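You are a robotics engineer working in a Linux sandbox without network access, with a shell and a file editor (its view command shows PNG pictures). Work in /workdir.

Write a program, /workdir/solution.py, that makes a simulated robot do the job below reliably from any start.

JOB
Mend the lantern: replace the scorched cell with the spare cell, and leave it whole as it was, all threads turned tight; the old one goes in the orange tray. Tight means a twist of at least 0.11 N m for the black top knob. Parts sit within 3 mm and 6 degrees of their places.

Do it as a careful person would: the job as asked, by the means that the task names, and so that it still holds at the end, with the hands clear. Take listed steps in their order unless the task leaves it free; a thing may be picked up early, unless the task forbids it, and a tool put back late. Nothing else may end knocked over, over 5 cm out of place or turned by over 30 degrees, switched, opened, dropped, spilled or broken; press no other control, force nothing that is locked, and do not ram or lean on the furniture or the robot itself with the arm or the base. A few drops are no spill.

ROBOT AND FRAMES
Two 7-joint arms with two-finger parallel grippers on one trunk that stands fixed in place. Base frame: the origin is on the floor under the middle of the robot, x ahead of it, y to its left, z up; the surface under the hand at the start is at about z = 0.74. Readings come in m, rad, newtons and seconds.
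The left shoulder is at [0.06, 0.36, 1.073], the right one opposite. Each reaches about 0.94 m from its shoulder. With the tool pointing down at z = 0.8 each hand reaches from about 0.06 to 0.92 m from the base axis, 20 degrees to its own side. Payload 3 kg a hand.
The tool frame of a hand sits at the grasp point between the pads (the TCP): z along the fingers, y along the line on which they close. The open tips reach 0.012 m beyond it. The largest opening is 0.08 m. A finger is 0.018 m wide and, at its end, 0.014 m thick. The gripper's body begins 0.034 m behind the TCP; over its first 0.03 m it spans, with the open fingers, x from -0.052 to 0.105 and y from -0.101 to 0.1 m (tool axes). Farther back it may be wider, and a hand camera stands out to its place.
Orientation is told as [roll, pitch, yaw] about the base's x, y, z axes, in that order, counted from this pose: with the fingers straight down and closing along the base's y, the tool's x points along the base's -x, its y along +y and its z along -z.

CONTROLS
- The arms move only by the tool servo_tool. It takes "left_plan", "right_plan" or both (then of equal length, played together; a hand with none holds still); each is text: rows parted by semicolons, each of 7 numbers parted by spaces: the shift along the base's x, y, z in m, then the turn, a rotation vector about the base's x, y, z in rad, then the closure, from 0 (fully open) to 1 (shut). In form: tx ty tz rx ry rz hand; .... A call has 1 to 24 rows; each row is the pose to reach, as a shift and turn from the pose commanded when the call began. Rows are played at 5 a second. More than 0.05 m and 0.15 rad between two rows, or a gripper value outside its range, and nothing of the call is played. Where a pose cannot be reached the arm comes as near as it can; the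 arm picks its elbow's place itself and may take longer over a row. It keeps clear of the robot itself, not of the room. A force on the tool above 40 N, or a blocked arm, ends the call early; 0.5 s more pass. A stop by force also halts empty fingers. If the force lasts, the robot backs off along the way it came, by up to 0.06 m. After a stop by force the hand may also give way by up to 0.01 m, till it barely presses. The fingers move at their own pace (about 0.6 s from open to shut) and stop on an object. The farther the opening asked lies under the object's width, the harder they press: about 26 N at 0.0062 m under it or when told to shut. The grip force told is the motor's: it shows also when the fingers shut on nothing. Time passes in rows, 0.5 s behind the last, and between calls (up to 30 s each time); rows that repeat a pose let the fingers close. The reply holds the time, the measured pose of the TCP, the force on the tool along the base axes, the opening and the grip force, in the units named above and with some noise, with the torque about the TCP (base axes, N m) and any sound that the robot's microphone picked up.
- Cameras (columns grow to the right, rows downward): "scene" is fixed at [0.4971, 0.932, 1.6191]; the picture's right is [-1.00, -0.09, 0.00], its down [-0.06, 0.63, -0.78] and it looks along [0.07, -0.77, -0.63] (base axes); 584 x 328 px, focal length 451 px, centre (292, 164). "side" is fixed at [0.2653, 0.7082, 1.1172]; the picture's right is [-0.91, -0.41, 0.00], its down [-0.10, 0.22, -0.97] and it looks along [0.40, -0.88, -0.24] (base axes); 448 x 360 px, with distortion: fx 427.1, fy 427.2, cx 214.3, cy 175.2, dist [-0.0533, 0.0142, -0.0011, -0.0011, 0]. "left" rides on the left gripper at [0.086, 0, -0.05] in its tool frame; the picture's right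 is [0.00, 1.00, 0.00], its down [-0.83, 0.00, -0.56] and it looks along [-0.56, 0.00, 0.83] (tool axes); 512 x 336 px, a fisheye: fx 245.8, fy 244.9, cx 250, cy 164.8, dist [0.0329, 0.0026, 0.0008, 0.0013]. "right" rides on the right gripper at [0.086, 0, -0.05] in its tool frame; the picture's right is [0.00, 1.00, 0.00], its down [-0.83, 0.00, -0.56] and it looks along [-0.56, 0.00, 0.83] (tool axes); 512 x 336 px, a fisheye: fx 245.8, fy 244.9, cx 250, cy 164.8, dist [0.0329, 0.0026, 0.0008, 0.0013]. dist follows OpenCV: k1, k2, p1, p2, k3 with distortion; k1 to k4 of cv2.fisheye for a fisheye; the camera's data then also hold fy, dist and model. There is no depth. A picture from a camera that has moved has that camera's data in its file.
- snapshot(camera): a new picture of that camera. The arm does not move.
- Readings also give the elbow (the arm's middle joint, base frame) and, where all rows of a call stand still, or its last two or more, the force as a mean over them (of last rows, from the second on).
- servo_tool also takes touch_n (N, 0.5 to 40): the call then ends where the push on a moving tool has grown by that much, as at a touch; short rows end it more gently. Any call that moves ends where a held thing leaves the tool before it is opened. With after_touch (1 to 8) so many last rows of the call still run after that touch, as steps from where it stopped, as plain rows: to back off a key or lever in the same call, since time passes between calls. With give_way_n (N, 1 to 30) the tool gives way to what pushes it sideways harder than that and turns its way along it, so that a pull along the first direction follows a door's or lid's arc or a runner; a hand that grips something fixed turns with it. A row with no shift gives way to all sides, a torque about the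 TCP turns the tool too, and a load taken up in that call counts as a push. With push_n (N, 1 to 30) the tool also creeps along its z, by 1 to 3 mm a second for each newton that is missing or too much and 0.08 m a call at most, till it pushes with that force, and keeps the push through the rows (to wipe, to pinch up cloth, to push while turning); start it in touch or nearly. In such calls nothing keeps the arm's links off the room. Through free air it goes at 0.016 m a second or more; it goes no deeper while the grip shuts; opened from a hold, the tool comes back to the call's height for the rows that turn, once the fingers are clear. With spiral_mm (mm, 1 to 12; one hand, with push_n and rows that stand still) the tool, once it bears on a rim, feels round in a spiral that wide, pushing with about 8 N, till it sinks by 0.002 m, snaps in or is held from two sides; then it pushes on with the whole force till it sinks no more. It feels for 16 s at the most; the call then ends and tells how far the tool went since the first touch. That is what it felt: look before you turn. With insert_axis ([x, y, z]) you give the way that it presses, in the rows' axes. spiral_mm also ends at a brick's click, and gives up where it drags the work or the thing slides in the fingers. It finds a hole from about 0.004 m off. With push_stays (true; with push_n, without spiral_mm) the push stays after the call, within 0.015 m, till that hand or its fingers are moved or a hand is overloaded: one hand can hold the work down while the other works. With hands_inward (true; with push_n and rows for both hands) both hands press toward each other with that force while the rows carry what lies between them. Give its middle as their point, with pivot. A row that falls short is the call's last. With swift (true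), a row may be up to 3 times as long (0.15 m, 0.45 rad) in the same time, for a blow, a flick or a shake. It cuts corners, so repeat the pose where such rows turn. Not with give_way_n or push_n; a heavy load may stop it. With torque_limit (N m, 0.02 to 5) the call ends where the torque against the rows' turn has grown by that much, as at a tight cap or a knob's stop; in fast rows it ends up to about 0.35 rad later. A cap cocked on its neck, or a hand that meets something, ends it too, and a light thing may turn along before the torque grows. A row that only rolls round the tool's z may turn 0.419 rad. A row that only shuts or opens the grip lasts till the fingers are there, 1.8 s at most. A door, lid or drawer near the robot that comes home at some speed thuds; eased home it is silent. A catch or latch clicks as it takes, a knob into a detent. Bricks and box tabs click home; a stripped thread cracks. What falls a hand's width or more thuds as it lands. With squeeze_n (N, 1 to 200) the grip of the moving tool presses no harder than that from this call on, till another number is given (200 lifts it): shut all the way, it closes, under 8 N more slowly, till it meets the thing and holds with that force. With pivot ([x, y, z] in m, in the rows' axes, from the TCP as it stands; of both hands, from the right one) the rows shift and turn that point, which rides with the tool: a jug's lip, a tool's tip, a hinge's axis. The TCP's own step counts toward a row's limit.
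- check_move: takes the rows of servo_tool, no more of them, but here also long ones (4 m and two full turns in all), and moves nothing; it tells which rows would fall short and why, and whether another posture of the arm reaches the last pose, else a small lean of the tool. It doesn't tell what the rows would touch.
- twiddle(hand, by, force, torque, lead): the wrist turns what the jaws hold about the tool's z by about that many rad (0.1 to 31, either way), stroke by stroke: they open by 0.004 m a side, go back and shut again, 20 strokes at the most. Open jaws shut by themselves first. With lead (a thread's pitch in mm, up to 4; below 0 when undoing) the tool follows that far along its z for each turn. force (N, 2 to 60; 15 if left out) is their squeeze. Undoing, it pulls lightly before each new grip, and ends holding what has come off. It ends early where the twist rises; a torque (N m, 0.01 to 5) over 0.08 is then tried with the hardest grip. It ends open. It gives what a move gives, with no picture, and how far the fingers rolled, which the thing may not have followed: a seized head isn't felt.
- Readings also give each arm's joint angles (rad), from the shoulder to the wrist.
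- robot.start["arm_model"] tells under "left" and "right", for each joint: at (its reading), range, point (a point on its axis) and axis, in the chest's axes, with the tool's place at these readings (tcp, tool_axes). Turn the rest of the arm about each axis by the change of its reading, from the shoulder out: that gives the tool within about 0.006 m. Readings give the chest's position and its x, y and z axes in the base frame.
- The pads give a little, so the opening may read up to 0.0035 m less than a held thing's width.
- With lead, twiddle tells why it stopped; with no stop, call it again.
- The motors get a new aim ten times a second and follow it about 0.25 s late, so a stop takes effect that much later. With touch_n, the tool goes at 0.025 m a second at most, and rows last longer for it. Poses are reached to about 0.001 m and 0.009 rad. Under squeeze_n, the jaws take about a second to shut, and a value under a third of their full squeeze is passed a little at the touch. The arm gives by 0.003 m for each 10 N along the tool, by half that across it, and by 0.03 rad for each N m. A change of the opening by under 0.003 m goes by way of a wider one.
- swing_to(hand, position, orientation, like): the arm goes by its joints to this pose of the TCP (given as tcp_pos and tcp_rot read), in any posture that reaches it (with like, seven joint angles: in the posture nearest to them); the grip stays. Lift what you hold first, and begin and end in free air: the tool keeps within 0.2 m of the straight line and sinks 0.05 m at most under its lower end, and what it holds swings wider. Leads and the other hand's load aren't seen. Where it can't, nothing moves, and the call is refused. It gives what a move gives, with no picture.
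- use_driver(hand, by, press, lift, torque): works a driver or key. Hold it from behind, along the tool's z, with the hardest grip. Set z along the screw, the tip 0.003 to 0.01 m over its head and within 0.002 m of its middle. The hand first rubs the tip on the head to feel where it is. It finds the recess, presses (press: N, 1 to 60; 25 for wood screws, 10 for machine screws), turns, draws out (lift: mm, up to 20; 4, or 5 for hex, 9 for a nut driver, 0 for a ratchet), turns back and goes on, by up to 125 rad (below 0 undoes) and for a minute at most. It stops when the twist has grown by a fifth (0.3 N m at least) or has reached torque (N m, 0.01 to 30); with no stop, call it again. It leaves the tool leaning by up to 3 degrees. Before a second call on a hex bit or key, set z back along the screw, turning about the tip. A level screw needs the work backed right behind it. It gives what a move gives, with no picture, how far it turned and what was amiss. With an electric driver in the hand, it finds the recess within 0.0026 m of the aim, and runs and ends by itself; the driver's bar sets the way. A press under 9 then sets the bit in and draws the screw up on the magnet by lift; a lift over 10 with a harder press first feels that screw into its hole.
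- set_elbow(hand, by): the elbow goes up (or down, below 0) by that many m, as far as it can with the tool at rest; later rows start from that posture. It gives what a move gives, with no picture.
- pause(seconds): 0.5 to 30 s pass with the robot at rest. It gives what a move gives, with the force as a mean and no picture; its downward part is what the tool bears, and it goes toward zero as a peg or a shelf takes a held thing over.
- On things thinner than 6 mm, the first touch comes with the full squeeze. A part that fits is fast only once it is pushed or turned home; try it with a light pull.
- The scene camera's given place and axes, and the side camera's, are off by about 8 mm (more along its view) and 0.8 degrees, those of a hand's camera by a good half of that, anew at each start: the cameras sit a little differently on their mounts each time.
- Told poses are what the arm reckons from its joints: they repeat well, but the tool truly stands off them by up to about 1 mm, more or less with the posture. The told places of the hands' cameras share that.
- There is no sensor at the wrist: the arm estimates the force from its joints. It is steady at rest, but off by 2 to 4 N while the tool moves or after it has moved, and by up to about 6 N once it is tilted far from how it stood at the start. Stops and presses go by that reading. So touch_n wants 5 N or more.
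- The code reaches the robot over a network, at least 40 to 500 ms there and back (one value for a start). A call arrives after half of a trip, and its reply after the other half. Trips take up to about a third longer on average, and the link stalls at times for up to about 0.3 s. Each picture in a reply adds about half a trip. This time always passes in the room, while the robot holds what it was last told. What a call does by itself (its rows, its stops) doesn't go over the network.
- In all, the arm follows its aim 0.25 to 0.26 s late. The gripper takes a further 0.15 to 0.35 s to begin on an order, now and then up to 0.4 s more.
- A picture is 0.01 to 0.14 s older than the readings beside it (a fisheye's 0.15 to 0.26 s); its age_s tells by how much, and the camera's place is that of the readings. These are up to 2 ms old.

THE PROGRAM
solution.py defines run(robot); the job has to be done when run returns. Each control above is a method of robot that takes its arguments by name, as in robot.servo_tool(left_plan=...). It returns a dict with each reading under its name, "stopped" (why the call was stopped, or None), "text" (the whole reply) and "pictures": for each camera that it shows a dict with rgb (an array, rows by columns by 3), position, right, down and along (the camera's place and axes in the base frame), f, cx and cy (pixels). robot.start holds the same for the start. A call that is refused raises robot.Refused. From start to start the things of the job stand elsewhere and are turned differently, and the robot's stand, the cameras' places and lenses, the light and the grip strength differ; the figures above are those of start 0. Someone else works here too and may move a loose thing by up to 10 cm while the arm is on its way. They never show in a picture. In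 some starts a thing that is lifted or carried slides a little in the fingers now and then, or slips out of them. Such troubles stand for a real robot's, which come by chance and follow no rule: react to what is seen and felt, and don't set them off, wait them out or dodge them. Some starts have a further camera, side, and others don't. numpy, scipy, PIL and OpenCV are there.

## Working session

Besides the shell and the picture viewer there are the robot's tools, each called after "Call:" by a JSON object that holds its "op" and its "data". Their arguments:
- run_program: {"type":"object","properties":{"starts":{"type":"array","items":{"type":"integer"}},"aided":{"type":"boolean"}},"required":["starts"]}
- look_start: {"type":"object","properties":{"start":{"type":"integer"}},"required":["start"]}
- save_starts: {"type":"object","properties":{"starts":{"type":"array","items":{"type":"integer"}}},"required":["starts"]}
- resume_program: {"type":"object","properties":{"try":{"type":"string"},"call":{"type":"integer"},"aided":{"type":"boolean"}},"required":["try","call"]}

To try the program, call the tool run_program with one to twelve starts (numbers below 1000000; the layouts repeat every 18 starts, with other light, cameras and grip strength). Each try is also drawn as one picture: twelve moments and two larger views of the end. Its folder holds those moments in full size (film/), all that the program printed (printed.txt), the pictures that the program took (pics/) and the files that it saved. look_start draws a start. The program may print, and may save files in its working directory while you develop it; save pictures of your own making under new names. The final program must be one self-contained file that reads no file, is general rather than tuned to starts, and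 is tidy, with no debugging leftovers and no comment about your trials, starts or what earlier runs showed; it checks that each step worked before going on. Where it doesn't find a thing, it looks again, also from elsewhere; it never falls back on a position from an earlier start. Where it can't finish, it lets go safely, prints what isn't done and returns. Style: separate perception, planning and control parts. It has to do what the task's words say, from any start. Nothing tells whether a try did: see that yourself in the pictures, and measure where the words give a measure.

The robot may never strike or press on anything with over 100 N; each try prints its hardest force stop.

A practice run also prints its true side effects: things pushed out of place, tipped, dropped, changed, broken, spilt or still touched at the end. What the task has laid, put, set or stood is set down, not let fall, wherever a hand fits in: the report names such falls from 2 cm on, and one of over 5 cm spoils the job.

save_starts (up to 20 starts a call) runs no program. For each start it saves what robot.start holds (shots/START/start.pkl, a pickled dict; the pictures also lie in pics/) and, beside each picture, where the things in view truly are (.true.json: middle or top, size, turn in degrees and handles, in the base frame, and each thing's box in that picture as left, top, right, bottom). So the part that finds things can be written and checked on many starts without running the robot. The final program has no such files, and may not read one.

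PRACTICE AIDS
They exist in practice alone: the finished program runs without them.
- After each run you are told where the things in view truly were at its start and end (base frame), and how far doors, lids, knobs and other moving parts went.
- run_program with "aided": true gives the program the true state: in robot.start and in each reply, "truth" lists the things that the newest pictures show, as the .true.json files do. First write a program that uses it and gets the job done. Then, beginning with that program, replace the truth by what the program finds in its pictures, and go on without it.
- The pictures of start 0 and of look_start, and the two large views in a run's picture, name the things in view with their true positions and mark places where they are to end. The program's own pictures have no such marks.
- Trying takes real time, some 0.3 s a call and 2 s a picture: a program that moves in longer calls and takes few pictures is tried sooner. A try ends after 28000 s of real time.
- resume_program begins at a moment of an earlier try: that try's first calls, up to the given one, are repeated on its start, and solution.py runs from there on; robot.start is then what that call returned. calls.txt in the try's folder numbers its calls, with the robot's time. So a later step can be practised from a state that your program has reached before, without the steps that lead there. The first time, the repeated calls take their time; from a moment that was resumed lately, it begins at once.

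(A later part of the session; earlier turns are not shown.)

```bash
cd /workdir && cat src/c_perception.py
```

```text
# ======================================================================================
# Perception
# ======================================================================================

TABLE_RGB = np.array([120.0, 112.0, 92.0])
# Shades of each colour: mean and spread of (red against green, blue against both, brightness), in logarithms.
PALETTE = [
    (GREEN, (-0.45, -0.11, 3.75), (0.11, 0.055, 0.38)),
    (GREEN, (-0.75, -0.13, 3.95), (0.12, 0.05, 0.3)),
    (WHITE, (0.0, -0.05, 4.8), (0.027, 0.05, 0.3)),
    (WHITE, (0.09, -0.8, 4.4), (0.04, 0.3, 0.3)),
    (DARK, (-0.02, 0.0, 3.45), (0.06, 0.08, 0.35)),
    (DARK, (0.11, -0.23, 3.45), (0.04, 0.08, 0.2)),
    (PURPLE, (0.29, 0.38, 4.05), (0.06, 0.11, 0.3)),
    (RED, (0.98, -0.58, 3.95), (0.16, 0.11, 0.33)),
    (BROWN, (0.25, -0.11, 3.75), (0.05, 0.045, 0.25)),
    (ORANGE, (0.68, -0.86, 4.1), (0.1, 0.15, 0.38)),
    (BARE, (0.064, -0.22, 4.65), (0.016, 0.022, 0.27)),
    (OTHER, (0.235, -0.53, 4.1), (0.035, 0.07, 0.3)),
]
SURE = 0.5  # the likeness from which a thing counts as seen
WORK_AREA = np.array([[0.3, -0.8], [1.05, 0.6]])


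def colour_features(rgb):
    logs = np.log(rgb + 6)
    return np.stack([logs[..., 0] - logs[..., 1], logs[..., 2] - logs[..., :2].mean(axis=-1), logs.mean(axis=-1)], -1)


def sample(image, pixels):
    """Values of an image at a 2-D array of pixel places."""
    pixels = pixels.astype(np.float32)
    return cv2.remap(image, pixels[..., 0], pixels[..., 1], cv2.INTER_LINEAR, borderMode=cv2.BORDER_REPLICATE)


class View:
    """A picture of a hand's fisheye camera, with the pose that the hand had."""

    def __init__(self, picture, hand, mount):
        self.hand = hand
        self.told = frame(picture['position'], np.column_stack([picture[key] for key in ('right', 'down', 'along')]))
        self.focal = np.array([picture['f'], picture['fy']])
        self.centre = np.array([picture['cx'], picture['cy']]) - 0.5
        self.distortion = np.array(picture['dist'])
        self.remount(mount)
        self.rgb = self.balanced(picture['rgb'].astype(np.float32))
        self.size = np.array(self.rgb.shape[1::-1])
        self.colours = self.classified(cv2.GaussianBlur(self.rgb, (0, 0), 0.7))

    def remount(self, mount):
        """Takes the camera's offset from its told pose: three shifts and three turns."""
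        self.pose = self.told @ nudge(mount)

    @staticmethod
    def balanced(rgb):
        """The picture with its colour cast and exposure taken from the table top."""
        pixels = rgb[::4, ::4].reshape(-1, 3)
        features = colour_features(pixels)
        table = colour_features(TABLE_RGB)
        for window in (0.12, 0.06):
            chosen = (np.abs(features - table) < (window, window, 0.6)).all(axis=1)
            if chosen.mean() < 0.03:
                return rgb
            table = np.median(features[chosen], axis=0)
        gain = TABLE_RGB / np.median(pixels[chosen], axis=0)
        return (rgb * gain / math.sqrt(gain.mean())).astype(np.float32)

    @staticmethod
    def classified(rgb):
        """For each colour of the palette, how likely each pixel is to have it."""
        features = colour_features(rgb)
        likelihood = np.zeros((HIDDEN, *rgb.shape[:2]), np.float32)
        likelihood[OTHER] = 0.5
        for colour, mean, spread in PALETTE:
            distance = (((features - np.float32(mean)) / np.float32(spread)) ** 2).sum(axis=-1)
            likelihood[colour] += (1 + distance / 6) ** -4.5 / np.prod(spread)
        return likelihood / likelihood.sum(axis=0)

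    def bend(self, angle):
        return angle * (1 + sum(k * angle ** (2 * i + 2) for i, k in enumerate(self.distortion)))

    def project(self, points):
        seen = carry(inverse(self.pose), points)
        angle = np.arctan2(np.linalg.norm(seen[..., :2], axis=-1, keepdims=True), seen[..., 2:])
        return self.centre + self.focal * self.bend(angle) * unit(seen[..., :2])

    def rays(self, pixels):
        bent = (pixels - self.centre) / self.focal
        angles = np.linspace(0, 1.8, 200)
        angle = np.interp(np.linalg.norm(bent, axis=-1, keepdims=True), self.bend(angles), angles)
        return np.concatenate([np.sin(angle) * unit(bent), np.cos(angle)], axis=-1) @ self.pose[:3, :3].T

    def ground(self, pixels, height):
        """Where the rays of these pixels come down to a height."""
        rays, eye = self.rays(pixels), self.pose[:3, 3]
        return eye + rays * (height - eye[2]) / np.minimum(rays[..., 2:], -0.05)

    def contains(self, pixels, margin=4):
        """Which pixel places lie in the picture and clear of its black corners."""
        return (((pixels >= margin) & (pixels < self.size - margin)).all(axis=-1)
                & (np.linalg.norm(pixels - self.size / 2, axis=-1) < 0.53 * self.size[0]))

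    def cast(self, things, pixels):
        """The solid and the colour that each pixel shows by the models; OTHER where there is none."""
        rays = self.rays(pixels)
        nearest = np.full(len(pixels), np.inf)
        solids, colours = np.full(len(pixels), None), np.full(len(pixels), OTHER)
        for thing in things + [self.hand]:
            back = inverse(thing.pose)
            eye, turned_rays = carry(back, self.pose[:3, 3]), rays @ back[:3, :3].T
            for solid in thing.solids:
                distance = solid.hit(eye, turned_rays)
                nearer = distance < nearest
                nearest[nearer], solids[nearer], colours[nearer] = distance[nearer], solid, solid.colour
        colours[~self.contains(pixels)] = HIDDEN
        return solids, colours


class Edges:
    """The edges of a thing and of what rides on it: where the models put them, and where a view has them."""

    def __init__(self, view, things, thing, window):
        self.view = view
        points, tangents, owners = self.outline(things, thing)
        pixels = view.project(points)
        along = unit(view.project(points + 1e-4 * tangents) - pixels)
        normals = along[:, ::-1] * (1, -1)
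        offsets = np.array([-2.0, -0.3, 0.3, 2.0])
        solids, colours = (values.reshape(4, -1) for values in
                           view.cast(things, (pixels + offsets[:, None, None] * normals).reshape(-1, 2)))
        before, after = solids[1] == owners, solids[2] == owners
        visible = ((before != after) & (colours[0] == colours[1]) & (colours[1] != colours[2])
                   & (colours[2] == colours[3]) & (colours != HIDDEN).all(axis=0))
        normals[after] *= -1
        inner, outer = np.where(after, colours[2], colours[1]), np.where(after, colours[1], colours[2])
        self.expected = int(visible.sum())
        self.points, self.pixels, self.normals = np.zeros((0, 3)), np.zeros((0, 2)), np.zeros((0, 2))
        self.owners = owners[:0]
        if self.expected:
            pixels, normals = pixels[visible], normals[visible]
            shift, found = self.search(pixels, normals, inner[visible], outer[visible], window)
            self.points = carry(inverse(thing.pose), points[visible][found])
            self.pixels, self.normals = (pixels + shift[:, None] * normals)[found], normals[found]
            self.owners = owners[visible][found]

    def outline(self, things, thing):
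        eye = self.view.pose[:3, 3]
        spacing = np.linalg.norm(thing.position + 0.03 * thing.axis - eye) / 120
        points, tangents, owners = [], [], []
        for member in (other for other in things if other.rides_on(thing)):
            pose = member.pose
            for solid in member.solids:
                for curve, direction in solid.outline(carry(inverse(pose), eye), spacing):
                    points.append(carry(pose, curve))
                    tangents.append(direction @ pose[:3, :3].T)
                    owners += [solid] * len(curve)
        return np.vstack(points), np.vstack(tangents), np.array(owners)

    def search(self, pixels, normals, inner, outer, window):
        """How far along each normal the inner colour gives way to the outer one, and whether it does."""
        steps = np.arange(-window - 4, window + 4.1, 0.5)
        places = pixels[:, None] + steps[:, None] * normals[:, None]
        signal = np.zeros(places.shape[:2])
        for colour in set(inner) | set(outer) - {OTHER}:
            signal += sample(self.view.colours[colour], places) * ((inner == colour) * 1.0 - (outer == colour))[:, None]
        signal[outer == OTHER] *= 2
        drop = ndimage.correlate1d(signal, np.r_[[0.2] * 5, 0, [-0.2] * 5], axis=1)[:, 8:-8]
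        best = np.argmax(drop - 0.25 * np.abs(steps[8:-8]) / window, axis=1)
        rows = np.arange(len(best))
        profile = sample(self.view.rgb, places) ** 2.2 / 100 ** 1.2
        contrast = profile[rows, best + 3] - profile[rows, best + 13]
        slope = np.maximum(-np.gradient(np.einsum('nsc,nc->ns', profile, unit(contrast)), axis=1), 0) ** 2
        shift = steps[best + 8]
        for _ in range(3):
            weight = slope * np.exp(-((steps - shift[:, None]) / 1.6) ** 2) + 1e-9
            shift = (weight * steps).sum(axis=1) / weight.sum(axis=1)
        return shift, (drop[rows, best] > 0.6) & (np.linalg.norm(contrast, axis=1) > 3)

    def errors(self, pose):
        """Pixels from each edge that was found to the models' edge, with the thing at that pose."""
        return ((self.view.project(carry(pose, self.points)) - self.pixels) * self.normals).sum(axis=1)


def fit(view, things, thing, spread, axes=None, windows=(10, 5, 3, 2)):
    """Moves a thing until its edges lie on those in the view, and returns them.

    The spread tells how far it may be off: three shifts and three turns, along the given axes.
    """
    anchor = frame(thing.position, axes)
    rest, twist = inverse(anchor) @ thing.pose, np.zeros(6)
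    for window in windows:
        edges = Edges(view, things, thing, window)
        if len(edges.points) < 8:
            break
        twist = solve(lambda guess: edges.errors(anchor @ nudge(guess) @ rest), spread, 0.3 + window / 12, twist)
        thing.put(anchor @ nudge(twist) @ rest, thing.parent)
    return edges


def calibrate(views, things, thing):
    """The true mount of a camera, from its views of one thing on the table; the thing is placed too."""
    start = thing.pose
    spread = table_spread(thing)
    matches = []
    for view in views:
        view.remount(np.zeros(6))
        thing.put(start)
        slide(view, things, thing, 24)
        matches.append(fit(view, things, thing, (0.01, 0.01, 0.01, 0.02, 0.02, spread[5])))

    def place(guess):
        for each in views:
            each.remount(guess[:6])
        thing.put(frame(guess[6:9]) @ start @ nudge(np.r_[0, 0, 0, guess[9:]]))

    def errors(guess):
        place(guess)
        return np.concatenate([edges.errors(thing.pose) for edges in matches])

    unknowns = np.zeros(12)
    for _ in range(3):
        unknowns = solve(errors, (0.005,) * 3 + (0.006,) * 3 + spread, 0.6, unknowns)
        place(unknowns)
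        matches = [Edges(view, things, thing, 3) for view in views]
    return unknowns[:6]


def template(view, things, thing):
    """Pixels on a thing and in a band round it, with the colours that they should have."""
    members = [other for other in things if other.rides_on(thing)]
    corners = view.project(np.vstack([carry(member.pose, member.skin(0.02)) for member in members]))
    low, high = np.maximum(corners.min(axis=0), -40), np.minimum(corners.max(axis=0), view.size + 40)
    step = max(1.0, math.sqrt(np.prod(np.maximum(high - low, 1)) / 900))
    grid = np.stack(np.meshgrid(*(np.arange(a - 4 * step, max(a, b) + 4 * step, step) for a, b in zip(low, high))), -1)
    solids, colours = view.cast(things, grid.reshape(-1, 2))
    own = {solid for member in members for solid in member.solids}
    inside = np.array([solid in own for solid in solids]).reshape(grid.shape[:2])
    colours = colours.reshape(inside.shape)
    band = ndimage.binary_dilation(inside, iterations=3) & (colours == OTHER)
    inside &= colours != HIDDEN
    return grid[inside], colours[inside], grid[band]


def agreement(view, inside, colours, band, shifts):
    """For each shift of a template, the share of right colours on it less that of those colours round it."""
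    def mean(image, pixels):
        return sample(image, shifts[:, None] + pixels).mean(axis=1) if len(pixels) else 0

    present = np.unique(colours)
    shares = np.array([(colours == colour).mean() for colour in present]) ** 0.5
    score = sum(share * mean(view.colours[colour], inside[colours == colour]) for colour, share in zip(present, shares))
    return score / shares.sum() - 0.5 * mean(view.colours[present].sum(axis=0), band)


def slide(view, things, thing, reach):
    """Slides a thing over the table to where its colours match best, by up to so many pixels."""
    inside, colours, band = template(view, things, thing)
    if len(inside) < 12:
        return 0.0
    steps = np.linspace(-reach, reach, 17)
    shifts = np.stack(np.meshgrid(steps, steps), -1).reshape(-1, 2)
    scores = agreement(view, inside, colours, band, shifts)
    middle = thing.middle
    moved = view.ground(view.project(middle) + shifts[np.argmax(scores)], middle[2]) - middle
    thing.put(frame(moved) @ thing.pose, thing.parent)
    return scores.max()


def likeness(view, things, thing):
    """From 0 to 1: how well colours and edges of the view bear the thing out, where it is thought to be."""
    inside, colours, band = template(view, things, thing)
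    edges = Edges(view, things, thing, 2)
    if len(inside) < 12 or edges.expected < 15:
        return 0.0
    sharp = np.count_nonzero(np.abs(edges.errors(thing.pose)) < 1.3) / edges.expected
    return math.sqrt(max(0.0, agreement(view, inside, colours, band, np.zeros((1, 2)))[0]) * sharp)


def table_spread(thing):
    """How a thing can move on the table; a round one that stands has no heading."""
    has_heading = not isinstance(thing, Part) or abs(thing.axis[2]) < 0.9
    return 0.01, 0.01, 0.0004, 0, 0, 0.1 * has_heading


def resting(thing, pose):
    """The pose, raised or lowered till the thing lies on the table."""
    lowest = 0 if pose[2, 2] > 0.99 else (thing.skin() @ pose[2, :3]).min()
    return frame(UP * (TABLE - lowest - pose[2, 3])) @ pose


def follow(view, things, thing):
    """Measures a thing on the table near its last place; if it is not there, nothing changes."""
    before = thing.pose
    for reach in (0, 24):
        thing.put(resting(thing, before))
        if reach:
            slide(view, things, thing, reach)
        fit(view, things, thing, table_spread(thing))
        if likeness(view, things, thing) > SURE:
            return True
    thing.put(before)
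    return False


def blobs(view, things, thing):
    """Pixel places of the largest patches of a thing's main colour that other things do not explain."""
    others = [other for other in things if not other.rides_on(thing)]
    grid = np.stack(np.meshgrid(*(np.arange(0.0, size, 2) for size in view.size)), -1)
    colour = thing.solids[0].colour
    explained = view.cast(others, grid.reshape(-1, 2))[1].reshape(grid.shape[:2])
    places = view.ground(grid, TABLE + 0.02)[..., :2]
    chosen = ((sample(view.colours[colour], grid) > 0.5) & ((places > WORK_AREA[0]) & (places < WORK_AREA[1])).all(-1)
              & ~ndimage.binary_dilation(np.isin(explained, (colour, HIDDEN))))
    patches, count = ndimage.label(ndimage.binary_opening(chosen, np.ones((2, 2))))
    bare = sample(view.colours[BARE], grid) > 0.5
    ranked = []
    for patch in (patches == index + 1 for index in range(count)):
        around = ndimage.binary_dilation(patch, iterations=4) & ~patch
        if patch.sum() >= 6 and bare[around].mean() > 0.15:
            ranked.append((-patch.sum(), *grid[patch].mean(axis=0)))
    return [np.array(pixel) for _, *pixel in sorted(ranked)[:5]]


def find(view, things, thing, rests):
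    """Searches the whole view for a thing that rests on the table; if it is not there, nothing changes."""
    before = thing.parent, thing.local
    thing.put(frame())
    things = things + [thing] * (thing not in things)
    best = SURE, None
    for pixel in blobs(view, things, thing):
        guesses = []
        for rest in rests:
            axes = turned(*rest)
            middle = view.ground(pixel, TABLE + 0.015)
            thing.put(resting(thing, frame(middle - axes[:, 2] * thing.height / 2, axes)))
            slide(view, things, thing, 10 / np.linalg.norm(middle - view.pose[:3, 3]))
            guesses.append((slide(view, things, thing, 6), thing.pose))
        for rough, pose in sorted(guesses, key=lambda guess: -guess[0])[:3]:
            if rough > 0.3:
                thing.put(pose)
                fit(view, things, thing, table_spread(thing))
                best = max(best, (likeness(view, things, thing), thing.pose), key=lambda found: found[0])
    thing.parent, thing.local = before if best[1] is None else (None, best[1])
    return best[1] is not None


def fit_held(view, things, part):
    """Measures how a part sits between the fingers; if it cannot be made out, nothing changes."""
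    before = part.pose
    spread = 0.0015, 0.0005, 0.005, 0.002, 0.25 * part.height, 0
    for sag in (0, 0.005, 0.01, 0.015):
        part.put(frame(-sag * UP) @ before, part.parent)
        fit(view, things, part, spread, view.hand.pose[:3, :3], windows=(12, 6, 3, 2))
        if likeness(view, things, part) > SURE:
            return True
    part.put(before, part.parent)
    return False
```

```bash
cd /workdir && cat dev/q3.py; cat dev/data.py dev/scene.py dev/t4.py
```

```text
import numpy as np, cv2, pickle, math, time
from scipy.spatial.transform import Rotation as Rot
DOWN=np.diag([-1.,1.,-1.]); T=0.74
SH={'left':np.array([0.06,0.36,1.073]),'right':np.array([0.06,-0.36,1.073])}
def att(yaw,lean=0.): return Rot.from_euler('yz',[-lean,yaw]).as_matrix()@DOWN
def wrap(a): return (a+np.pi)%(2*np.pi)-np.pi
def uv(a): return np.array([np.cos(a),np.sin(a),0.])
UP=np.array([0,0,1.])
class Stop(Exception): pass
LOG=open('log.txt','w')
def print(*a): LOG.write(' '.join(map(str,a))+'\n'); LOG.flush()
class Arm:
    calls=0
    def __init__(s,robot,side):
        s.r=robot; s.side=side; s.yaw=0.; s.closure=0.; s.read(robot.start)
    def read(s,o):
        h=s.side; s.o=o
        s.pos=np.array(o[h+'_tcp_pos'],float); s.axes=Rot.from_euler('xyz',o[h+'_tcp_rot']).as_matrix()@DOWN
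        y=s.axes[:,1]; s.yaw+=wrap(math.atan2(-y[0],y[1])-s.yaw); s.lean=math.asin(-s.axes[2,0])
        s.width=o[h+'_width']; s.F=np.array(o[h+'_wrist_force']); s.Tq=np.array(o[h+'_ft_torque']); s.stopped=o.get('stopped')
    def play(s,rows,yaw=None,**k):
        Arm.calls+=1
        if Arm.calls>450: raise Stop('calls')
        o=s.r.servo_tool(**{s.side+'_plan':';'.join(' '.join('%.5f'%v for v in r) for r in rows)},**k)
        zs=[0]+[r[5] for r in rows]; s.yaw+=(min(zs)+max(zs))/2
        s.read(o)
        if 'out of reach' in o['text']: print('   REACH',s.pos)
        extra=[l for l in o['text'].split('\n') if any(w in l for w in ('sound','heard','thud','click','crack'))]
        if extra: print('   SOUND',extra)
        if s.stopped and 'touch_n' not in k: print('   STOPPED',s.stopped,s.pos)
        return o
    def move(s,pos=None,yaw=None,lean=None,width=None,step=0.03,turn=0.095,**k):
        pos=s.pos.copy() if pos is None else np.array(pos,float); yaw=s.yaw if yaw is None else yaw; lean=s.lean if lean is None else lean
        if width is not None: s.closure=1-width/0.08
        for _ in range(8):
            p0,y0,l0=s.pos,s.yaw,s.lean
            n=max(np.linalg.norm(pos-p0)/step,math.hypot(yaw-y0,lean-l0)/turn)
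            parts=int(np.ceil(max(n,1e-9)/23)); n=int(np.ceil(max(n/parts,1e-9)))
            u=np.arange(1,n+1)/n
            if 'touch_n' not in k: u=u*u*(3-2*u)
            u=np.r_[u,1.]/parts
            rows=[np.r_[(pos-p0)*f,Rot.from_matrix(att(y0+(yaw-y0)*f,l0+(lean-l0)*f)@s.axes.T).as_rotvec(),s.closure] for f in u]
            s.play(rows,yaw=y0+(yaw-y0)/parts,**k)
            if s.stopped or parts==1: break
        return not s.stopped
    def grip(s,width,**k):
        s.closure=1-width/0.08; s.play([np.r_[np.zeros(6),s.closure]],**k)
    def tip(s,local): return s.pos+s.axes@local
    def align(s,local,target,yaw,lean):
        errs=[]
        for i in range(3):
            e=target-s.tip(local); errs.append((e*1000).round(1).tolist())
            if np.linalg.norm(e[:2])<0.0004 and abs(e[2])<0.001: break
            s.play([np.r_[e,0,0,0,s.closure]])
        return errs
    def touch(s,z,f=6):
        s.move([s.pos[0],s.pos[1],z],step=0.003,touch_n=f); return s.stopped
def spheres(pos,yaw,lean,side,width=0.05):
    A=att(yaw,lean); w=width/2
    L=[(0,sg*(w+.007),.002,.012) for sg in(-1,1)]+[(0,sg*(w+.015),-.02,.014) for sg in(-1,1)]
    L+=[(0,y,-.066,.036) for y in(-.07,-.035,0,.035,.07)]+[(.09,0,-.055,.024),(.05,0,-.065,.018),(0,0,-.13,.055),(0,0,-.2,.058)]
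    L=np.array(L); C=pos+L[:,:3]@A.T
    d=SH[side]-C[-1]; d-=A[:,2]*(d@A[:,2]); d/=np.linalg.norm(d)
    return np.vstack([np.c_[C,L[:,3]],np.r_[C[-1]+.088*d,.072]])
def clearance(S,O):
    if not len(O): return 1.
    O=np.array(O); h=np.hypot(S[:,None,0]-O[:,0],S[:,None,1]-O[:,1])-O[:,2]; v=S[:,None,2]-O[:,3]
    return (np.hypot(np.maximum(h,0),np.maximum(v,0))-S[:,3:4]).min()
def reach(pos,yaw,lean,side): return np.linalg.norm(spheres(pos,yaw,lean,side)[-1,:3]-SH[side])
NAME=dict(knob='black top knob',hood='lantern hood',deck='white lamp deck',old='scorched cell',spare='spare cell',tray='orange tray',foot='green lantern foot',stand='spare cell stand',leaf='lantern leaflet')
DIM=dict(knob=(.015,.02,.015),hood=(.032,.11,.095),deck=(.026,.034,.024),old=(.009,.065,.051),spare=(.009,.065,.051))
LEAN=math.radians(35)
class Job:
    def __init__(s,robot):
        s.r=robot; s.R=Arm(robot,'right'); s.L=Arm(robot,'left'); s.n=0; s.tr={}; s.learn(robot.start); s.keep=[]; s.spot={}
    def learn(s,o):
        t=o['truth']; t=t['things'] if isinstance(t,dict) else t
        s.seen={a['name']:a for a in t}
        for k,a in s.seen.items():
            if k in s.tr and 'centre' in a and k!='purple cell' and np.linalg.norm(np.array(a['centre'])-s.tr[k]['centre'])>0.006 and (k in (NAME['tray'],NAME['foot'],NAME['stand']) or max(s.R.closure,s.L.closure)<1): print('   MOVED',k,s.tr[k]['centre'],a['centre'],a['yaw'])
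        s.tr.update(s.seen)
    def snap(s,name,arm=None,show=()):
        arm=arm or s.R
        o=s.r.snapshot(camera=arm.side); p=o['pictures'][arm.side]; s.n+=1; s.learn(o)
        pickle.dump((p,dict(truth=o['truth'],side=arm.side,pos=arm.pos,axes=arm.axes,width=arm.width,all=s.tr)),open('p%03d_%s.pkl'%(s.n,name),'wb'))
        msg=''
        for k in show:
            a=s.seen.get(NAME[k])
            if a is None: msg+=' %s unseen'%k
            elif k=='foot': msg+=' foot %s yaw %s'%(s.axis().round(4)[:2],a['yaw'])
            else: msg+=' %s %s yaw %s tilt %s inhand %s'%(k,a['centre'],a['yaw'],a.get('tilt'),(1000*arm.axes.T@(a['centre']-arm.pos)).round(1))
        if arm.closure==1 and arm.width<0.004 and not name.startswith('lost'):
            print('DROPPED at',name,arm.pos,msg)
            arm.move([*arm.pos[:2],.98]); p=arm.pos.copy(); y=arm.yaw
            for i,d in enumerate((0,-.08)):
                arm.move(p+[d,0,0],y,0,width=.08); s.snap('lost%d'%i,arm,show=['knob','hood','deck','old','spare','foot'])
            raise Stop('dropped')
        print('t%.0f c%d p%03d %s w=%.4f F=%s'%(arm.o['t'],Arm.calls,s.n,name,arm.width,arm.F),msg)
    def c(s,k): return np.array(s.tr[NAME[k]]['centre'],float)
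    def fyaw(s): return math.radians(s.tr[NAME['foot']]['yaw'])
    def axis(s):
        p=s.c('foot')+0.026*uv(s.fyaw()); p[2]=T; return p
    def obstacles(s,skip=(),lantern=True):
        O=[]
        if lantern: a=s.axis(); O+=[(a[0],a[1],.04,.885)]+[(*(a-r*uv(s.fyaw()))[:2],.016,.77) for r in(.05,.08)]
        for k in('knob','hood','deck','old','spare'):
            if k not in skip and NAME[k] in s.tr and (k=='spare' or k in s.spot): p=s.spot.get(k,s.c(k)); O.append((p[0],p[1],DIM[k][0],T+DIM[k][1]))
        if NAME['stand'] in s.tr: O.append((*s.c('stand')[:2],.036,.765))
        if 'tray' not in skip: O.append((*s.c('tray')[:2],.082,.77))
        if NAME['leaf'] in s.tr:
            y=math.radians(s.tr[NAME['leaf']]['yaw'])
            O+=[(*(s.c('leaf')+u*uv(y)+v*uv(y+np.pi/2))[:2],.012,T+.02+(v+.096)*1.6) for u in np.linspace(-.21,.21,22) for v in np.linspace(-.09,.09,10)]
        return O
    def choose(s,k,lean=0.,both=False):
        O=s.obstacles(skip=(k,)); best=None; a=s.axis(); r,h,gz=DIM[k]
        for x in np.arange(.48,.8,.02):
            for y in np.arange(-.54,.2,.02):
                p=np.array([x,y,T+gz]); me=[(x,y,r,T+h)]
                if reach(p+.1*UP,0,lean,'right')>.62 or (both and reach(p,0,lean,'left')>.68): continue
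                c=min([clearance(spheres(p,0,lean,'right',.07),O),clearance(np.array([[x,y,T,r+.02]]),O)]+[clearance(S,me) for S in s.keep])
                sc=min(c,.035)-.05*np.hypot(x-a[0],y-a[1])
                if best is None or sc>best[0]: best=(sc,c,p)
        print('spot',k,best); return best[2]
    def travel(s,arm,pos,yaw,lean,z,width=None):
        z=max(z,pos[2])
        if arm.pos[2]<z-.005: arm.move([*arm.pos[:2],z])
        arm.move([pos[0],pos[1],z],yaw,lean,width)
        if pos[2]<z-.002: arm.move(pos,yaw,lean)
    def look(s,target,yaw,lean,d,off=0.):
        A=att(yaw,lean); ray=np.array([-math.sin(.6+off),0,math.cos(.6+off)])
        return target-A@(np.array([.086,0,-.05])+d*ray)
    def pick(s,k,gz,w,z):
        R=s.R; p=s.c(k); p[2]=gz
        s.travel(R,p+.05*UP,0,0,z,width=.08); s.snap(k+'_hover',show=[k,'foot'])
        p=s.c(k); p[2]=gz
        R.move(p+.03*UP,0,0,width=w); R.move(p,0,0); R.align(np.zeros(3),p,0,0); s.snap(k+'_around',show=[k])
        R.grip(0); s.snap(k+'_gripped',show=[k])
    def park(s,k,z,w):
        R=s.R; p=s.choose(k); R.move([*R.pos[:2],z],0,0); s.snap(k+'_lifted',show=[k,'foot'])
        s.travel(R,p+.02*UP,0,0,z); s.snap(k+'_carried',show=[k])
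        print('   touch',bool(R.touch(p[2]-.008)),R.pos[2]-p[2]); R.grip(w); s.spot[k]=p; s.keep.append(spheres(p,0,0,'right',.07))
        R.move(p+.05*UP,0,0); s.snap(k+'_parked',show=[k])
    def insert(s,k,arm,target,yaw,lean,free,local):
        """target: seat of the part's base; free: height over the seat at which it first can touch"""
        print('   align',arm.align(local,target+(free+.004)*UP,yaw,lean))
        for i,(dx,dy) in enumerate([(0,0),(1,0),(-1,0),(0,1),(0,-1),(1,1),(-1,-1)]):
            if i: arm.move(arm.pos+.004*UP,yaw,lean); arm.align(local,target+(free+.004)*UP+[dx*.0012,dy*.0012,0],yaw,lean)
            st=arm.touch(arm.pos[2]-free-.009); h=arm.tip(local)[2]-target[2]
            print('   insert',k,(dx,dy),bool(st),'h %.1f'%(h*1e3),'xy',((arm.tip(local)-target)[:2]*1e3).round(1),arm.F)
            if h<(.003 if k!='knob' else .1): return True
        return False
    def stroke(s,a,press,lead=0.,opening=.04,back=True,rate=.4,**k):
        R=s.R; n=int(np.ceil(abs(a)/rate)); g=1-opening/.08
        rows=[[0,0,0,0,0,0,1],[0,0,-press,0,0,0,1]]+[[0,0,-press,0,0,a*i/n,1] for i in range(1,n+1)]
        if back: rows+=[[0,0,lead,0,0,a,1],[0,0,lead,0,0,a,g]]+[[0,0,lead,0,0,a*(n-i)/n,g] for i in range(1,n+1)]
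        else: rows+=[[0,0,lead,0,0,a,1]]
        R.closure=g if back else 1
        R.play(np.array(rows,float),yaw=R.yaw+(0 if back else a),**k)
    def cellpose(s,c,az): return np.array([c[0],c[1],c[2]+.0325-.014])+.003*uv(az),wrap(az-np.pi)
    def pick_cell(s,k,arm,az,z):
        p,yaw=s.cellpose(s.c(k),az)
        s.travel(arm,p+.05*UP+.03*uv(az),yaw,LEAN,z,width=.032 if arm is s.R and k=='old' else .05); s.snap(k+'_hover',arm,show=[k,'foot'])
        p,yaw=s.cellpose(s.c(k),az)
        arm.move(p+.025*UP+.005*uv(az),yaw,LEAN); arm.move(p,yaw,LEAN); arm.align(np.zeros(3),p,yaw,LEAN); s.snap(k+'_around',arm,show=[k])
        arm.grip(0); s.snap(k+'_gripped',arm,show=[k])
        return arm.axes.T@(s.c(k)-.0325*UP-arm.pos)
    def best_az(s,k,side):
        O=s.obstacles(skip=(k,)); out=[]
        for az in np.radians(np.arange(100,261,10)):
            p,yaw=s.cellpose(s.c(k),az)
            if reach(p,yaw,LEAN,side)>.7: continue
            c=min(clearance(spheres(q,yaw,LEAN,side),O) for q in(p,p+.05*UP+.03*uv(az)))
            out.append((min(c,.03)-.005*abs(az-np.pi),c,az))
        print('az',k,max(out)); return max(out)[2]
    def to_tray(s,arm):
        half=np.pi if arm is s.R else -np.pi; t=s.c('tray'); d=t-SH[arm.side]; phi=math.atan2(d[1],d[0]); L=math.radians(35)
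        p=t-.018*uv(phi); p[2]=.772
        arm.move([*arm.pos[:2],.96]); mid=p-.1*uv(phi); mid[2]=.98
        arm.move(mid,phi,0); s.snap('tray_look',arm,show=['old','tray']); arm.move(mid,phi+half,0)
        t=s.c('tray'); p=t-.018*uv(phi); p[2]=.772
        arm.move(p+.1*UP,phi+half,-L); s.snap('tray_over',arm,show=['old','tray'])
        arm.move(p+.02*UP); print('   touch',arm.touch(.767),arm.pos); s.snap('tray_down',arm,show=['old'])
        arm.grip(.03); arm.move(p+.1*UP); s.snap('tray_done',arm,show=['old'])
        arm.move(mid,phi+half,0); arm.move(mid,0,0)
    def overview(s,name):
        s.travel(s.R,np.array([.56,-.18,1.08]),0,-.2,1.0); s.snap(name,show=['foot'])
    def go(s):
        R,L=s.R,s.L
        home=np.array([.42,.42,1.1]); L.move(home,0,0)
        s.learn(s.r.snapshot(camera='scene'))
        for i,y in enumerate((-.35,0.)):
            R.move([.56,y,1.1],0,-.25); s.snap('survey%d'%i,show=['foot'])
        a=s.axis()+.08*UP
        for i,(yaw,lean,d,off) in enumerate([(-1.2,0,.22,0),(0,-.35,.2,.1),(0,.2,.2,-.1),(1.1,0,.22,-.3),(2.2,-.1,.2,.1)]):
            p=s.look(a,yaw,lean,d,off); p[2]=max(p[2],.93)
            R.move(p,yaw,lean); s.snap('calib%d'%i,show=['foot'])
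        y0=-1.1; S=3.7
        p=s.c('knob'); p[2]=.8795
        R.move(p+.05*UP,y0,0,width=.05); s.snap('knob_hover',show=['knob','foot']); p=s.c('knob'); p[2]=.8795
        R.move(p,y0,0); print(R.align(np.zeros(3),p,y0,0))
        for i in range(10):
            s.stroke(S,.004 if i==0 else .001,lead=.00059)
            if i%3==0: s.snap('un%d'%i,show=['knob','foot'])
            p=s.c('knob'); p[2]=.8795+.00059*(i+1); R.align(np.zeros(3),p,y0,0)
        s.stroke(S,0,lead=.0006,back=False); s.snap('un_last',show=['knob','foot'])
        R.move(R.pos+.005*UP); s.snap('un_pull',show=['knob','foot'])
        if s.c('foot')[2]>.808: raise Stop('still on')
        R.move(R.pos+.03*UP); R.move(yaw=0)
        s.keep=[]
        for az in np.radians([100,130,160,190,220,250]):
            p,yaw=s.cellpose(s.axis()+.017*uv(az)+.0465*UP,az); s.keep.append(spheres(p,yaw,LEAN,'right'))
        azs=s.best_az('spare','right'); p,yaw=s.cellpose(s.c('spare'),azs); s.keep.append(spheres(p,yaw,LEAN,'right'))
        t=s.c('tray'); d=t-SH['right']; phi=math.atan2(d[1],d[0]); s.keep.append(spheres(t-.018*uv(phi),phi+np.pi,-.65,'right'))
        for rows in ('0 0 0.02 0 0 0 1; 0.5 0 0 0 0 0 1; 0 0 0.02 0 0 0 1','0 0 0.02 0 0 -1.5 1; 0 0 0.02 0 0 -3 1','0 0 0.02 0 0 1 1'):
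            o=s.r.check_move(right_plan=rows); print('CHECK',{k:v for k,v in o.items() if k!='truth'})
        s.park('knob',.92,.05)
        s.pick('hood',.849,.075,.92); s.park('hood',.985,.075)
        s.pick('deck',.843,.05,.92); s.park('deck',.92,.05)
        s.travel(R,s.axis()+[0.03,0,.19],0,0,.93); s.snap('cells',show=['old','foot'])
        d=s.c('old')-s.axis(); az=math.atan2(d[1],d[0]); print('SCORCHED at',(math.degrees(az-s.fyaw()))%360,'az',math.degrees(az)%360)
        slot=round((az-s.fyaw()-np.pi/6)/(2*np.pi/3))*2*np.pi/3+np.pi/6; az=(s.fyaw()+slot)%(2*np.pi)
        if not 1.6<az<4.5: raise Stop('azimuth')
        local=s.pick_cell('old',R,az,.95)
        R.move(R.pos+.045*UP); s.snap('old_lifted',show=['old','foot']); R.move(R.pos+.03*uv(az)+.02*UP)
        if np.linalg.norm((s.c('tray')-SH['right'])[:2])<.9: s.to_tray(R)
        else:
            s.keep=[]; p=s.choose('old',LEAN,True); s.travel(R,p+.02*UP,0,LEAN,.96); s.snap('old_carried',show=['old'])
            print('   touch',R.touch(p[2]-.008)); R.grip(.04); R.move(R.pos+.05*UP); s.snap('old_parked',show=['old'])
            s.travel(R,np.array([.45,-.42,1.08]),0,0,1.0)
            s.pick_cell('old',L,s.best_az('old','left'),1.0); L.move(L.pos+.04*UP); s.snap('old_lifted',L,show=['old']); s.to_tray(L); L.move(home,0,0)
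        s.overview('overview')
        local=s.pick_cell('spare',R,s.best_az('spare','right'),.97)
        R.move(R.pos+.04*UP); s.snap('spare_lifted',show=['spare'])
        def seat():
            az=s.fyaw()+slot; return s.axis()+.017*uv(az)+.014*UP,wrap(az-np.pi),az
        t,yaw,az=seat(); p=t-att(yaw,LEAN)@local
        s.travel(R,p+.045*UP+.03*uv(az),yaw,LEAN,.96); s.snap('spare_near',show=['spare','foot'])
        R.move(p+.036*UP,yaw,LEAN); s.snap('spare_over',show=['spare','foot'])
        t,yaw,az=seat(); local=R.axes.T@(s.c('spare')-.0325*UP-R.pos)
        ok=s.insert('spare',R,t,yaw,LEAN,.028,local); s.snap('spare_in',show=['spare','foot'])
        if not ok: raise Stop('cell')
        R.grip(.03); R.move(R.pos+.03*UP+.008*uv(az)); R.move(R.pos+.03*UP+.03*uv(az)); s.snap('spare_left',show=['spare','foot'])
        for k,zs,free,w,z in(('deck',.819,.052,.05,.92),('hood',.754,.117,.075,.985),('knob',.864,.007,.05,.92)):
            s.pick(k,T+DIM[k][2],w,.95); R.move(R.pos+.03*UP); s.snap(k+'_lifted2',show=[k]); del s.spot[k]
            yaw=0 if k!='knob' else y0+S
            a=s.axis(); s.travel(R,np.array([a[0],a[1],zs+DIM[k][2]+free+.008]),yaw,0,z); s.snap(k+'_over',show=[k,'foot'])
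            local=R.axes.T@(s.c(k)-DIM[k][1]/2*UP-R.pos); t=s.axis(); t[2]=zs
            if k=='hood': free=.02; R.move([*R.pos[:2],zs+DIM[k][2]+.026]); s.snap('hood_over2',show=[k,'foot'])
            ok=s.insert(k,R,t,yaw,0,free,local); s.snap(k+'_in',show=[k,'foot'])
            if not ok: raise Stop(k)
            if k!='knob': R.grip(w); R.move([*R.pos[:2],.92]); s.snap(k+'_on',show=[k,'foot'])
        def centre(yaw,z):
            p=s.c('knob'); p[2]=z; R.align(np.zeros(3),p,yaw,0)
        z=.8795+.006
        for i in range(9):
            s.stroke(-S,.001 if i else .0005,lead=-.0006); z-=.00059
            if i%2==0: s.snap('on%d'%i,show=['knob','foot'])
            centre(y0+S,z)
        for i in range(4):
            R.grip(0); n=22
            R.play([[0,0,-.0035,0,0,0,1]]*2)
            R.play([[0,0,0,0,0,-.15*j,1] for j in range(1,n+1)],torque_limit=.22); hit=R.stopped
            print('   A',bool(hit),R.yaw,R.Tq,R.F); s.snap('A%d'%i,show=['knob','foot'])
            R.grip(.04); R.move([*R.pos[:2],.8795]); R.move(yaw=y0+S); centre(y0+S,.8795)
            if hit: break
        s.snap('B',show=['knob','foot'])
        R.grip(0); R.play([[0,0,-.0015,0,0,0,1]]*2)
        for i in range(10):
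            f0=s.fyaw(); R.play([[0,0,0,0,0,-.06*j,1] for j in (1,2,2,2)]); print('   B',R.yaw,R.Tq,R.F); s.snap('tight%d'%i,show=['knob','foot'])
            if wrap(f0-s.fyaw())>.065: break
        R.grip(.06); R.move(R.pos+.06*UP); s.snap('done',show=['knob','foot']); R.move([.5,-.35,1.08],0,0); s.snap('end')
def run(robot):
    try: Job(robot).go()
    except Stop as e: print('STOP',e)
import glob,pickle,math,numpy as np
NAME=dict(knob='black top knob',hood='lantern hood',deck='white lamp deck',old='scorched cell',spare='spare cell',tray='orange tray',foot='green lantern foot',stand='spare cell stand',leaf='lantern leaflet')
RUNS=sorted(glob.glob('/workdir/runs/01[456]_*'))
def load(run,pat):
    out=[]
    for f in sorted(glob.glob(run+'/p[0-9]*_'+pat+'.pkl')):
        p,m=pickle.load(open(f,'rb')); m['file']=f; out.append((p,m))
    return out
def src(*names):
    g={}
    for n in names: exec(compile(open('/workdir/src/'+n+'.py').read(),n,'exec'),g)
    return g
import sys; sys.path.insert(0,'/workdir/dev')
from data import *
import cv2
G=src('a_geometry','b_models','c_perception'); globals().update({k:v for k,v in G.items() if not k.startswith('__')})
def mkview(p,m,mount=np.zeros(6)):
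    h=Thing('hand',hand_solids(m['width'])); h.put(frame(m['pos'],m['axes']))
    return View(p,h,mount)
H=dict(knob=.02,hood=.11,deck=.034,old=.065,spare=.065)
def truth_scene(m):
    """things at their true poses; None for tilted ones"""
    A=m['all']; T={}
    f=A[NAME['foot']]; y=math.radians(f['yaw']); p=np.array(f['centre'])+.026*heading(y); p[2]=TABLE
    foot=T['foot']=Thing('foot',foot_solids(),[(y,0) for y in np.arange(18)*math.tau/18]); foot.put(frame(p,turned(y)))
    for i in(0,1):
        c=T['c%d'%i]=Thing('cell',cell_solids(False)); c.put(foot.pose@frame(SLOTS[i]+FLOOR*UP),foot)
    for k,s in(('knob',knob_solids()),('hood',hood_solids()),('deck',deck_solids()),('old',cell_solids(True)),('spare',cell_solids(False))):
        a=A.get(NAME[k]); t=Part(k,s,None,0.001,0,fallen_tilt=2.06 if k=='deck' else np.pi/2)
        seat={'knob':.124*UP,'hood':FLOOR*UP,'deck':.079*UP}.get(k,SLOTS[2]+FLOOR*UP)
        if a is None:
            if k=='spare': continue
            t.put(foot.pose@frame(seat),foot)
        elif a.get('tilt',0)>4: continue
        else:
            p=np.array(a['centre'])-H[k]/2*UP
            if np.linalg.norm(p-carry(foot.pose,seat))<.0025 : t.put(foot.pose@frame(seat),foot)
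            else:
                if abs(p[2]-TABLE)<.0015: p[2]=TABLE
                t.put(frame(p))
        T[k]=t
    a=A.get(NAME['tray'])
    if a: t=T['tray']=Thing('tray',tray_solids(),[(y,0) for y in np.arange(8)*math.pi/8]); t.put(frame([*a['centre'][:2],TABLE],turned(math.radians(a['yaw']))))
    return T
COL=np.array([[0,140,0],[255,255,255],[40,40,40],[160,0,255],[255,0,0],[120,70,60],[255,128,0],[160,150,120],[0,200,255],[0,0,160]],np.uint8)
def labels(v,things):
    g=np.stack(np.meshgrid(np.arange(512.),np.arange(336.)),-1).reshape(-1,2)
    return v.cast(things,g)[1].reshape(336,512)
def overlay(v,things,scale=2):
    g=np.stack(np.meshgrid((np.arange(512*scale)+.5)/scale-.5,(np.arange(336*scale)+.5)/scale-.5),-1).reshape(-1,2)
    L=v.cast(things,g)[1].reshape(336*scale,512*scale)
    im=cv2.resize((255*np.clip(v.rgb/255,0,1)**.7).astype(np.uint8),None,fx=scale,fy=scale,interpolation=cv2.INTER_CUBIC)
    e=(L!=np.roll(L,1,0))|(L!=np.roll(L,1,1)); im[e]=[255,255,0]
    return im
def save(name,ims,cols):
    h,w=ims[0].shape[:2]; M=np.zeros((-(-len(ims)//cols)*h,cols*w,3),np.uint8)
    for k,i in enumerate(ims): M[k//cols*h:k//cols*h+h,k%cols*w:k%cols*w+w]=i
    cv2.imwrite('/workdir/v/'+name,M[...,::-1])
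from scene import *
import time
M=pickle.load(open('/workdir/dev/mounts6.pkl','rb'))
def one(r):
    out=[]
    def tst(v,th,t,P,rests,tag):
        t0=time.time(); keep=t.parent,t.local; t.forget(); th=[x for x in th if x.known and (x.parent is None or x.parent.known or x.parent is t)]
        ok=find(v,th,t,rests)
        if ok:
            lk=likeness(v,th+[t]*(t not in th),t); e=np.linalg.norm(t.middle-P)*1e3 if P is not None else -1
            out.append((tag,r[-11:],round(lk,2),round(e,1),round(math.degrees(t.tilt)),round(math.degrees(t.yaw)),t.position.round(2)[:2].tolist(),time.time()-t0))
        else: out.append((tag,r[-11:],0,None,0,0,0,time.time()-t0))
        t.parent,t.local=keep
    for p,m in load(r,'survey*'):
        T=truth_scene(load(r,'calib4')[0][1]); v=mkview(p,m); th=list(T.values())
        tst(v,[x for x in th if x.rides_on(T['foot'])],T['foot'],T['foot'].middle,T['foot'].rests,'lantern')
        for k in('spare','tray'): tst(v,th,T[k],T[k].middle,T[k].rests[:1] if k=='spare' else T[k].rests,k)
    for p,m in load(r,'survey1')+load(r,'calib2'):
        T=truth_scene(load(r,'calib4')[0][1]); v=mkview(p,m,M[r]); th=list(T.values())
        for k in('knob','hood','deck','old'):
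            t=Part(k,T[k].solids[:],None,.001,0); t.solids=truth_scene(m)[k].solids; tst(v,th,t,None,T[k].rests,'false_'+k)
    for p,m in load(r,'overview'):
        T=truth_scene(m); v=mkview(p,m,M[r]); th=list(T.values())
        for k in('knob','hood','deck','spare'): tst(v,th,T[k],T[k].middle,T[k].rests,'ov_'+k)
    for p,m in load(r,'lost*')+load(r,'tray_done'):
        T=truth_scene(m); v=mkview(p,m,M[r] if m['side']=='right' else np.zeros(6)); th=list(T.values())
        if 'old' not in T:
            t=Part('old',cell_solids(True),None,.001,0); tst(v,th,t,np.array(m['all'][NAME['old']]['centre']),t.rests,'lying_'+m['file'][-8:-4]+m['side'])
    return out
if __name__=='__main__':
    from multiprocessing import Pool
    with Pool(2) as pool: R=sum(pool.map(one,RUNS[:22]),[])
    for tag in dict.fromkeys(x[0] for x in R):
        X=[x for x in R if x[0]==tag]; g=[x for x in X if x[3] is not None]
        print(tag,len(g),'/',len(X),'time %.1f'%np.mean([x[-1] for x in X]),'lk',np.percentile([x[2] for x in g],[0,10,50]).round(2) if g else '','err',np.percentile([x[3] for x in g],[50,90,100]).round(1) if g else '')
        for x in g:
            if x[3]<0 or x[3]>15 or (tag.startswith('ov') and x[4]): print('    ',x[1:-1])
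        if not tag.startswith('false'): print('     missed',[x[1][-7:] for x in X if x[3] is None])
```

View /workdir/start0/pics/000_scene.png

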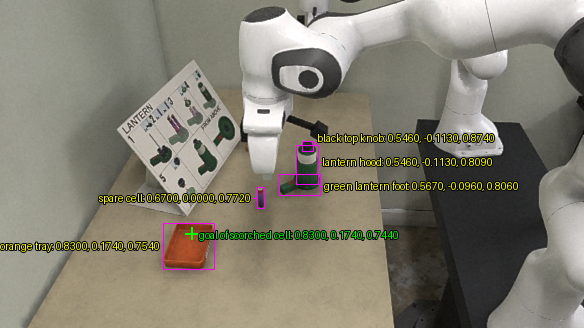

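```bash
cd /workdir && ls runs | tail -50 | tr '\n' ' '; echo; ls runs/016_* | head -120 | tr '\n' ' '; cat topng.py; nproc; free -g
```

```text
002_start5 003_start5 004_start5 005_start5 006_start5 007_start5 008_start5 009_start5 010_start5 011_start5 012_start5 013_start5 014_start0 014_start9 015_start1 015_start10 015_start11 015_start12 015_start13 015_start14 015_start2 015_start3 015_start4 015_start6 015_start7 015_start8 016_start14 016_start15 016_start16 016_start17 016_start18 016_start19 016_start20 016_start21 016_start25 016_start4 016_start5 016_start6 017_start0 
runs/016_start14: calls.txt film film.png log.txt p001_survey0.pkl p002_survey1.pkl p003_calib0.pkl p004_calib1.pkl p005_calib2.pkl p006_calib3.pkl p007_calib4.pkl p008_knob_hover.pkl p009_un0.pkl p010_un3.pkl p011_un6.pkl p012_un9.pkl p013_un_last.pkl p014_un_pull.pkl p015_knob_lifted.pkl p016_knob_carried.pkl p017_knob_parked.pkl p018_hood_hover.pkl p019_hood_around.pkl p020_hood_gripped.pkl p021_hood_lifted.pkl p022_hood_carried.pkl p023_hood_parked.pkl p024_deck_hover.pkl p025_deck_around.pkl p026_deck_gripped.pkl p027_deck_lifted.pkl p028_deck_carried.pkl p029_deck_parked.pkl p030_cells.pkl p031_old_hover.pkl p032_old_around.pkl p033_old_gripped.pkl p034_old_lifted.pkl p035_tray_look.pkl p036_tray_over.pkl p037_tray_down.pkl p038_tray_done.pkl p039_overview.pkl p040_spare_hover.pkl p041_spare_around.pkl p042_spare_gripped.pkl p043_spare_lifted.pkl p044_spare_near.pkl p045_spare_over.pkl p046_spare_in.pkl p047_spare_left.pkl p048_deck_hover.pkl p049_deck_around.pkl p050_deck_gripped.pkl p051_deck_lifted2.pkl p052_lost0.pkl p053_lost1.pkl pics printed.txt solution.py  runs/016_start15: calls.txt film film.png log.txt p001_survey0.pkl p002_survey1.pkl p003_calib0.pkl p004_calib1.pkl p005_calib2.pkl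 p006_calib3.pkl p007_calib4.pkl p008_knob_hover.pkl p009_un0.pkl p010_un3.pkl p011_un6.pkl p012_un9.pkl p013_un_last.pkl p014_un_pull.pkl p015_knob_lifted.pkl p016_knob_carried.pkl p017_knob_parked.pkl p018_hood_hover.pkl p019_hood_around.pkl p020_hood_gripped.pkl p021_hood_lifted.pkl p022_hood_carried.pkl p023_hood_parked.pkl p024_deck_hover.pkl p025_deck_around.pkl p026_deck_gripped.pkl p027_deck_lifted.pkl p028_deck_carried.pkl p029_deck_parked.pkl p030_cells.pkl p031_old_hover.pkl p032_old_around.pkl p033_old_gripped.pkl p034_old_lifted.pkl p035_tray_look.pkl p036_tray_over.pkl p037_tray_down.pkl p038_tray_done.pkl p039_overview.pkl p040_spare_hover.pkl p041_spare_around.pkl p042_spare_gripped.pkl p043_spare_lifted.pkl p044_spare_near.pkl p045_spare_over.pkl p046_spare_in.pkl p047_spare_left.pkl p048_deck_hover.pkl p049_deck_around.pkl p050_deck_gripped.pkl p051_deck_lifted2.pkl p052_deck_over.pkl p053_deck_in.pkl import sys,pickle,cv2,numpy as np,glob
# out cols scale pkl...
out,cols,scale=sys.argv[1],int(sys.argv[2]),float(sys.argv[3]); fs=[f for a in sys.argv[4:] for f in sorted(glob.glob(a))]
ims=[cv2.resize(pickle.load(open(f,'rb'))[0]['rgb'][...,::-1],None,fx=scale,fy=scale,interpolation=cv2.INTER_CUBIC if scale>1 else cv2.INTER_AREA) for f in fs]
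h,w=ims[0].shape[:2]; rows=(len(ims)+cols-1)//cols; M=np.zeros((rows*h,cols*w,3),np.uint8)
for k,i in enumerate(ims):
    M[k//cols*h:k//cols*h+i.shape[0],k%cols*w:k%cols*w+i.shape[1]]=i
    cv2.putText(M,fs[k].split('/')[-2][4:]+' '+fs[k].split('/')[-1][:-4],(k%cols*w+30,k//cols*h+14),0,0.45,(0,255,255),1)
cv2.imwrite(out,M)
2
               total        used        free      shared  buff/cache   available
Mem:               3           0           3           0           0           3
Swap:              0           0           0
```

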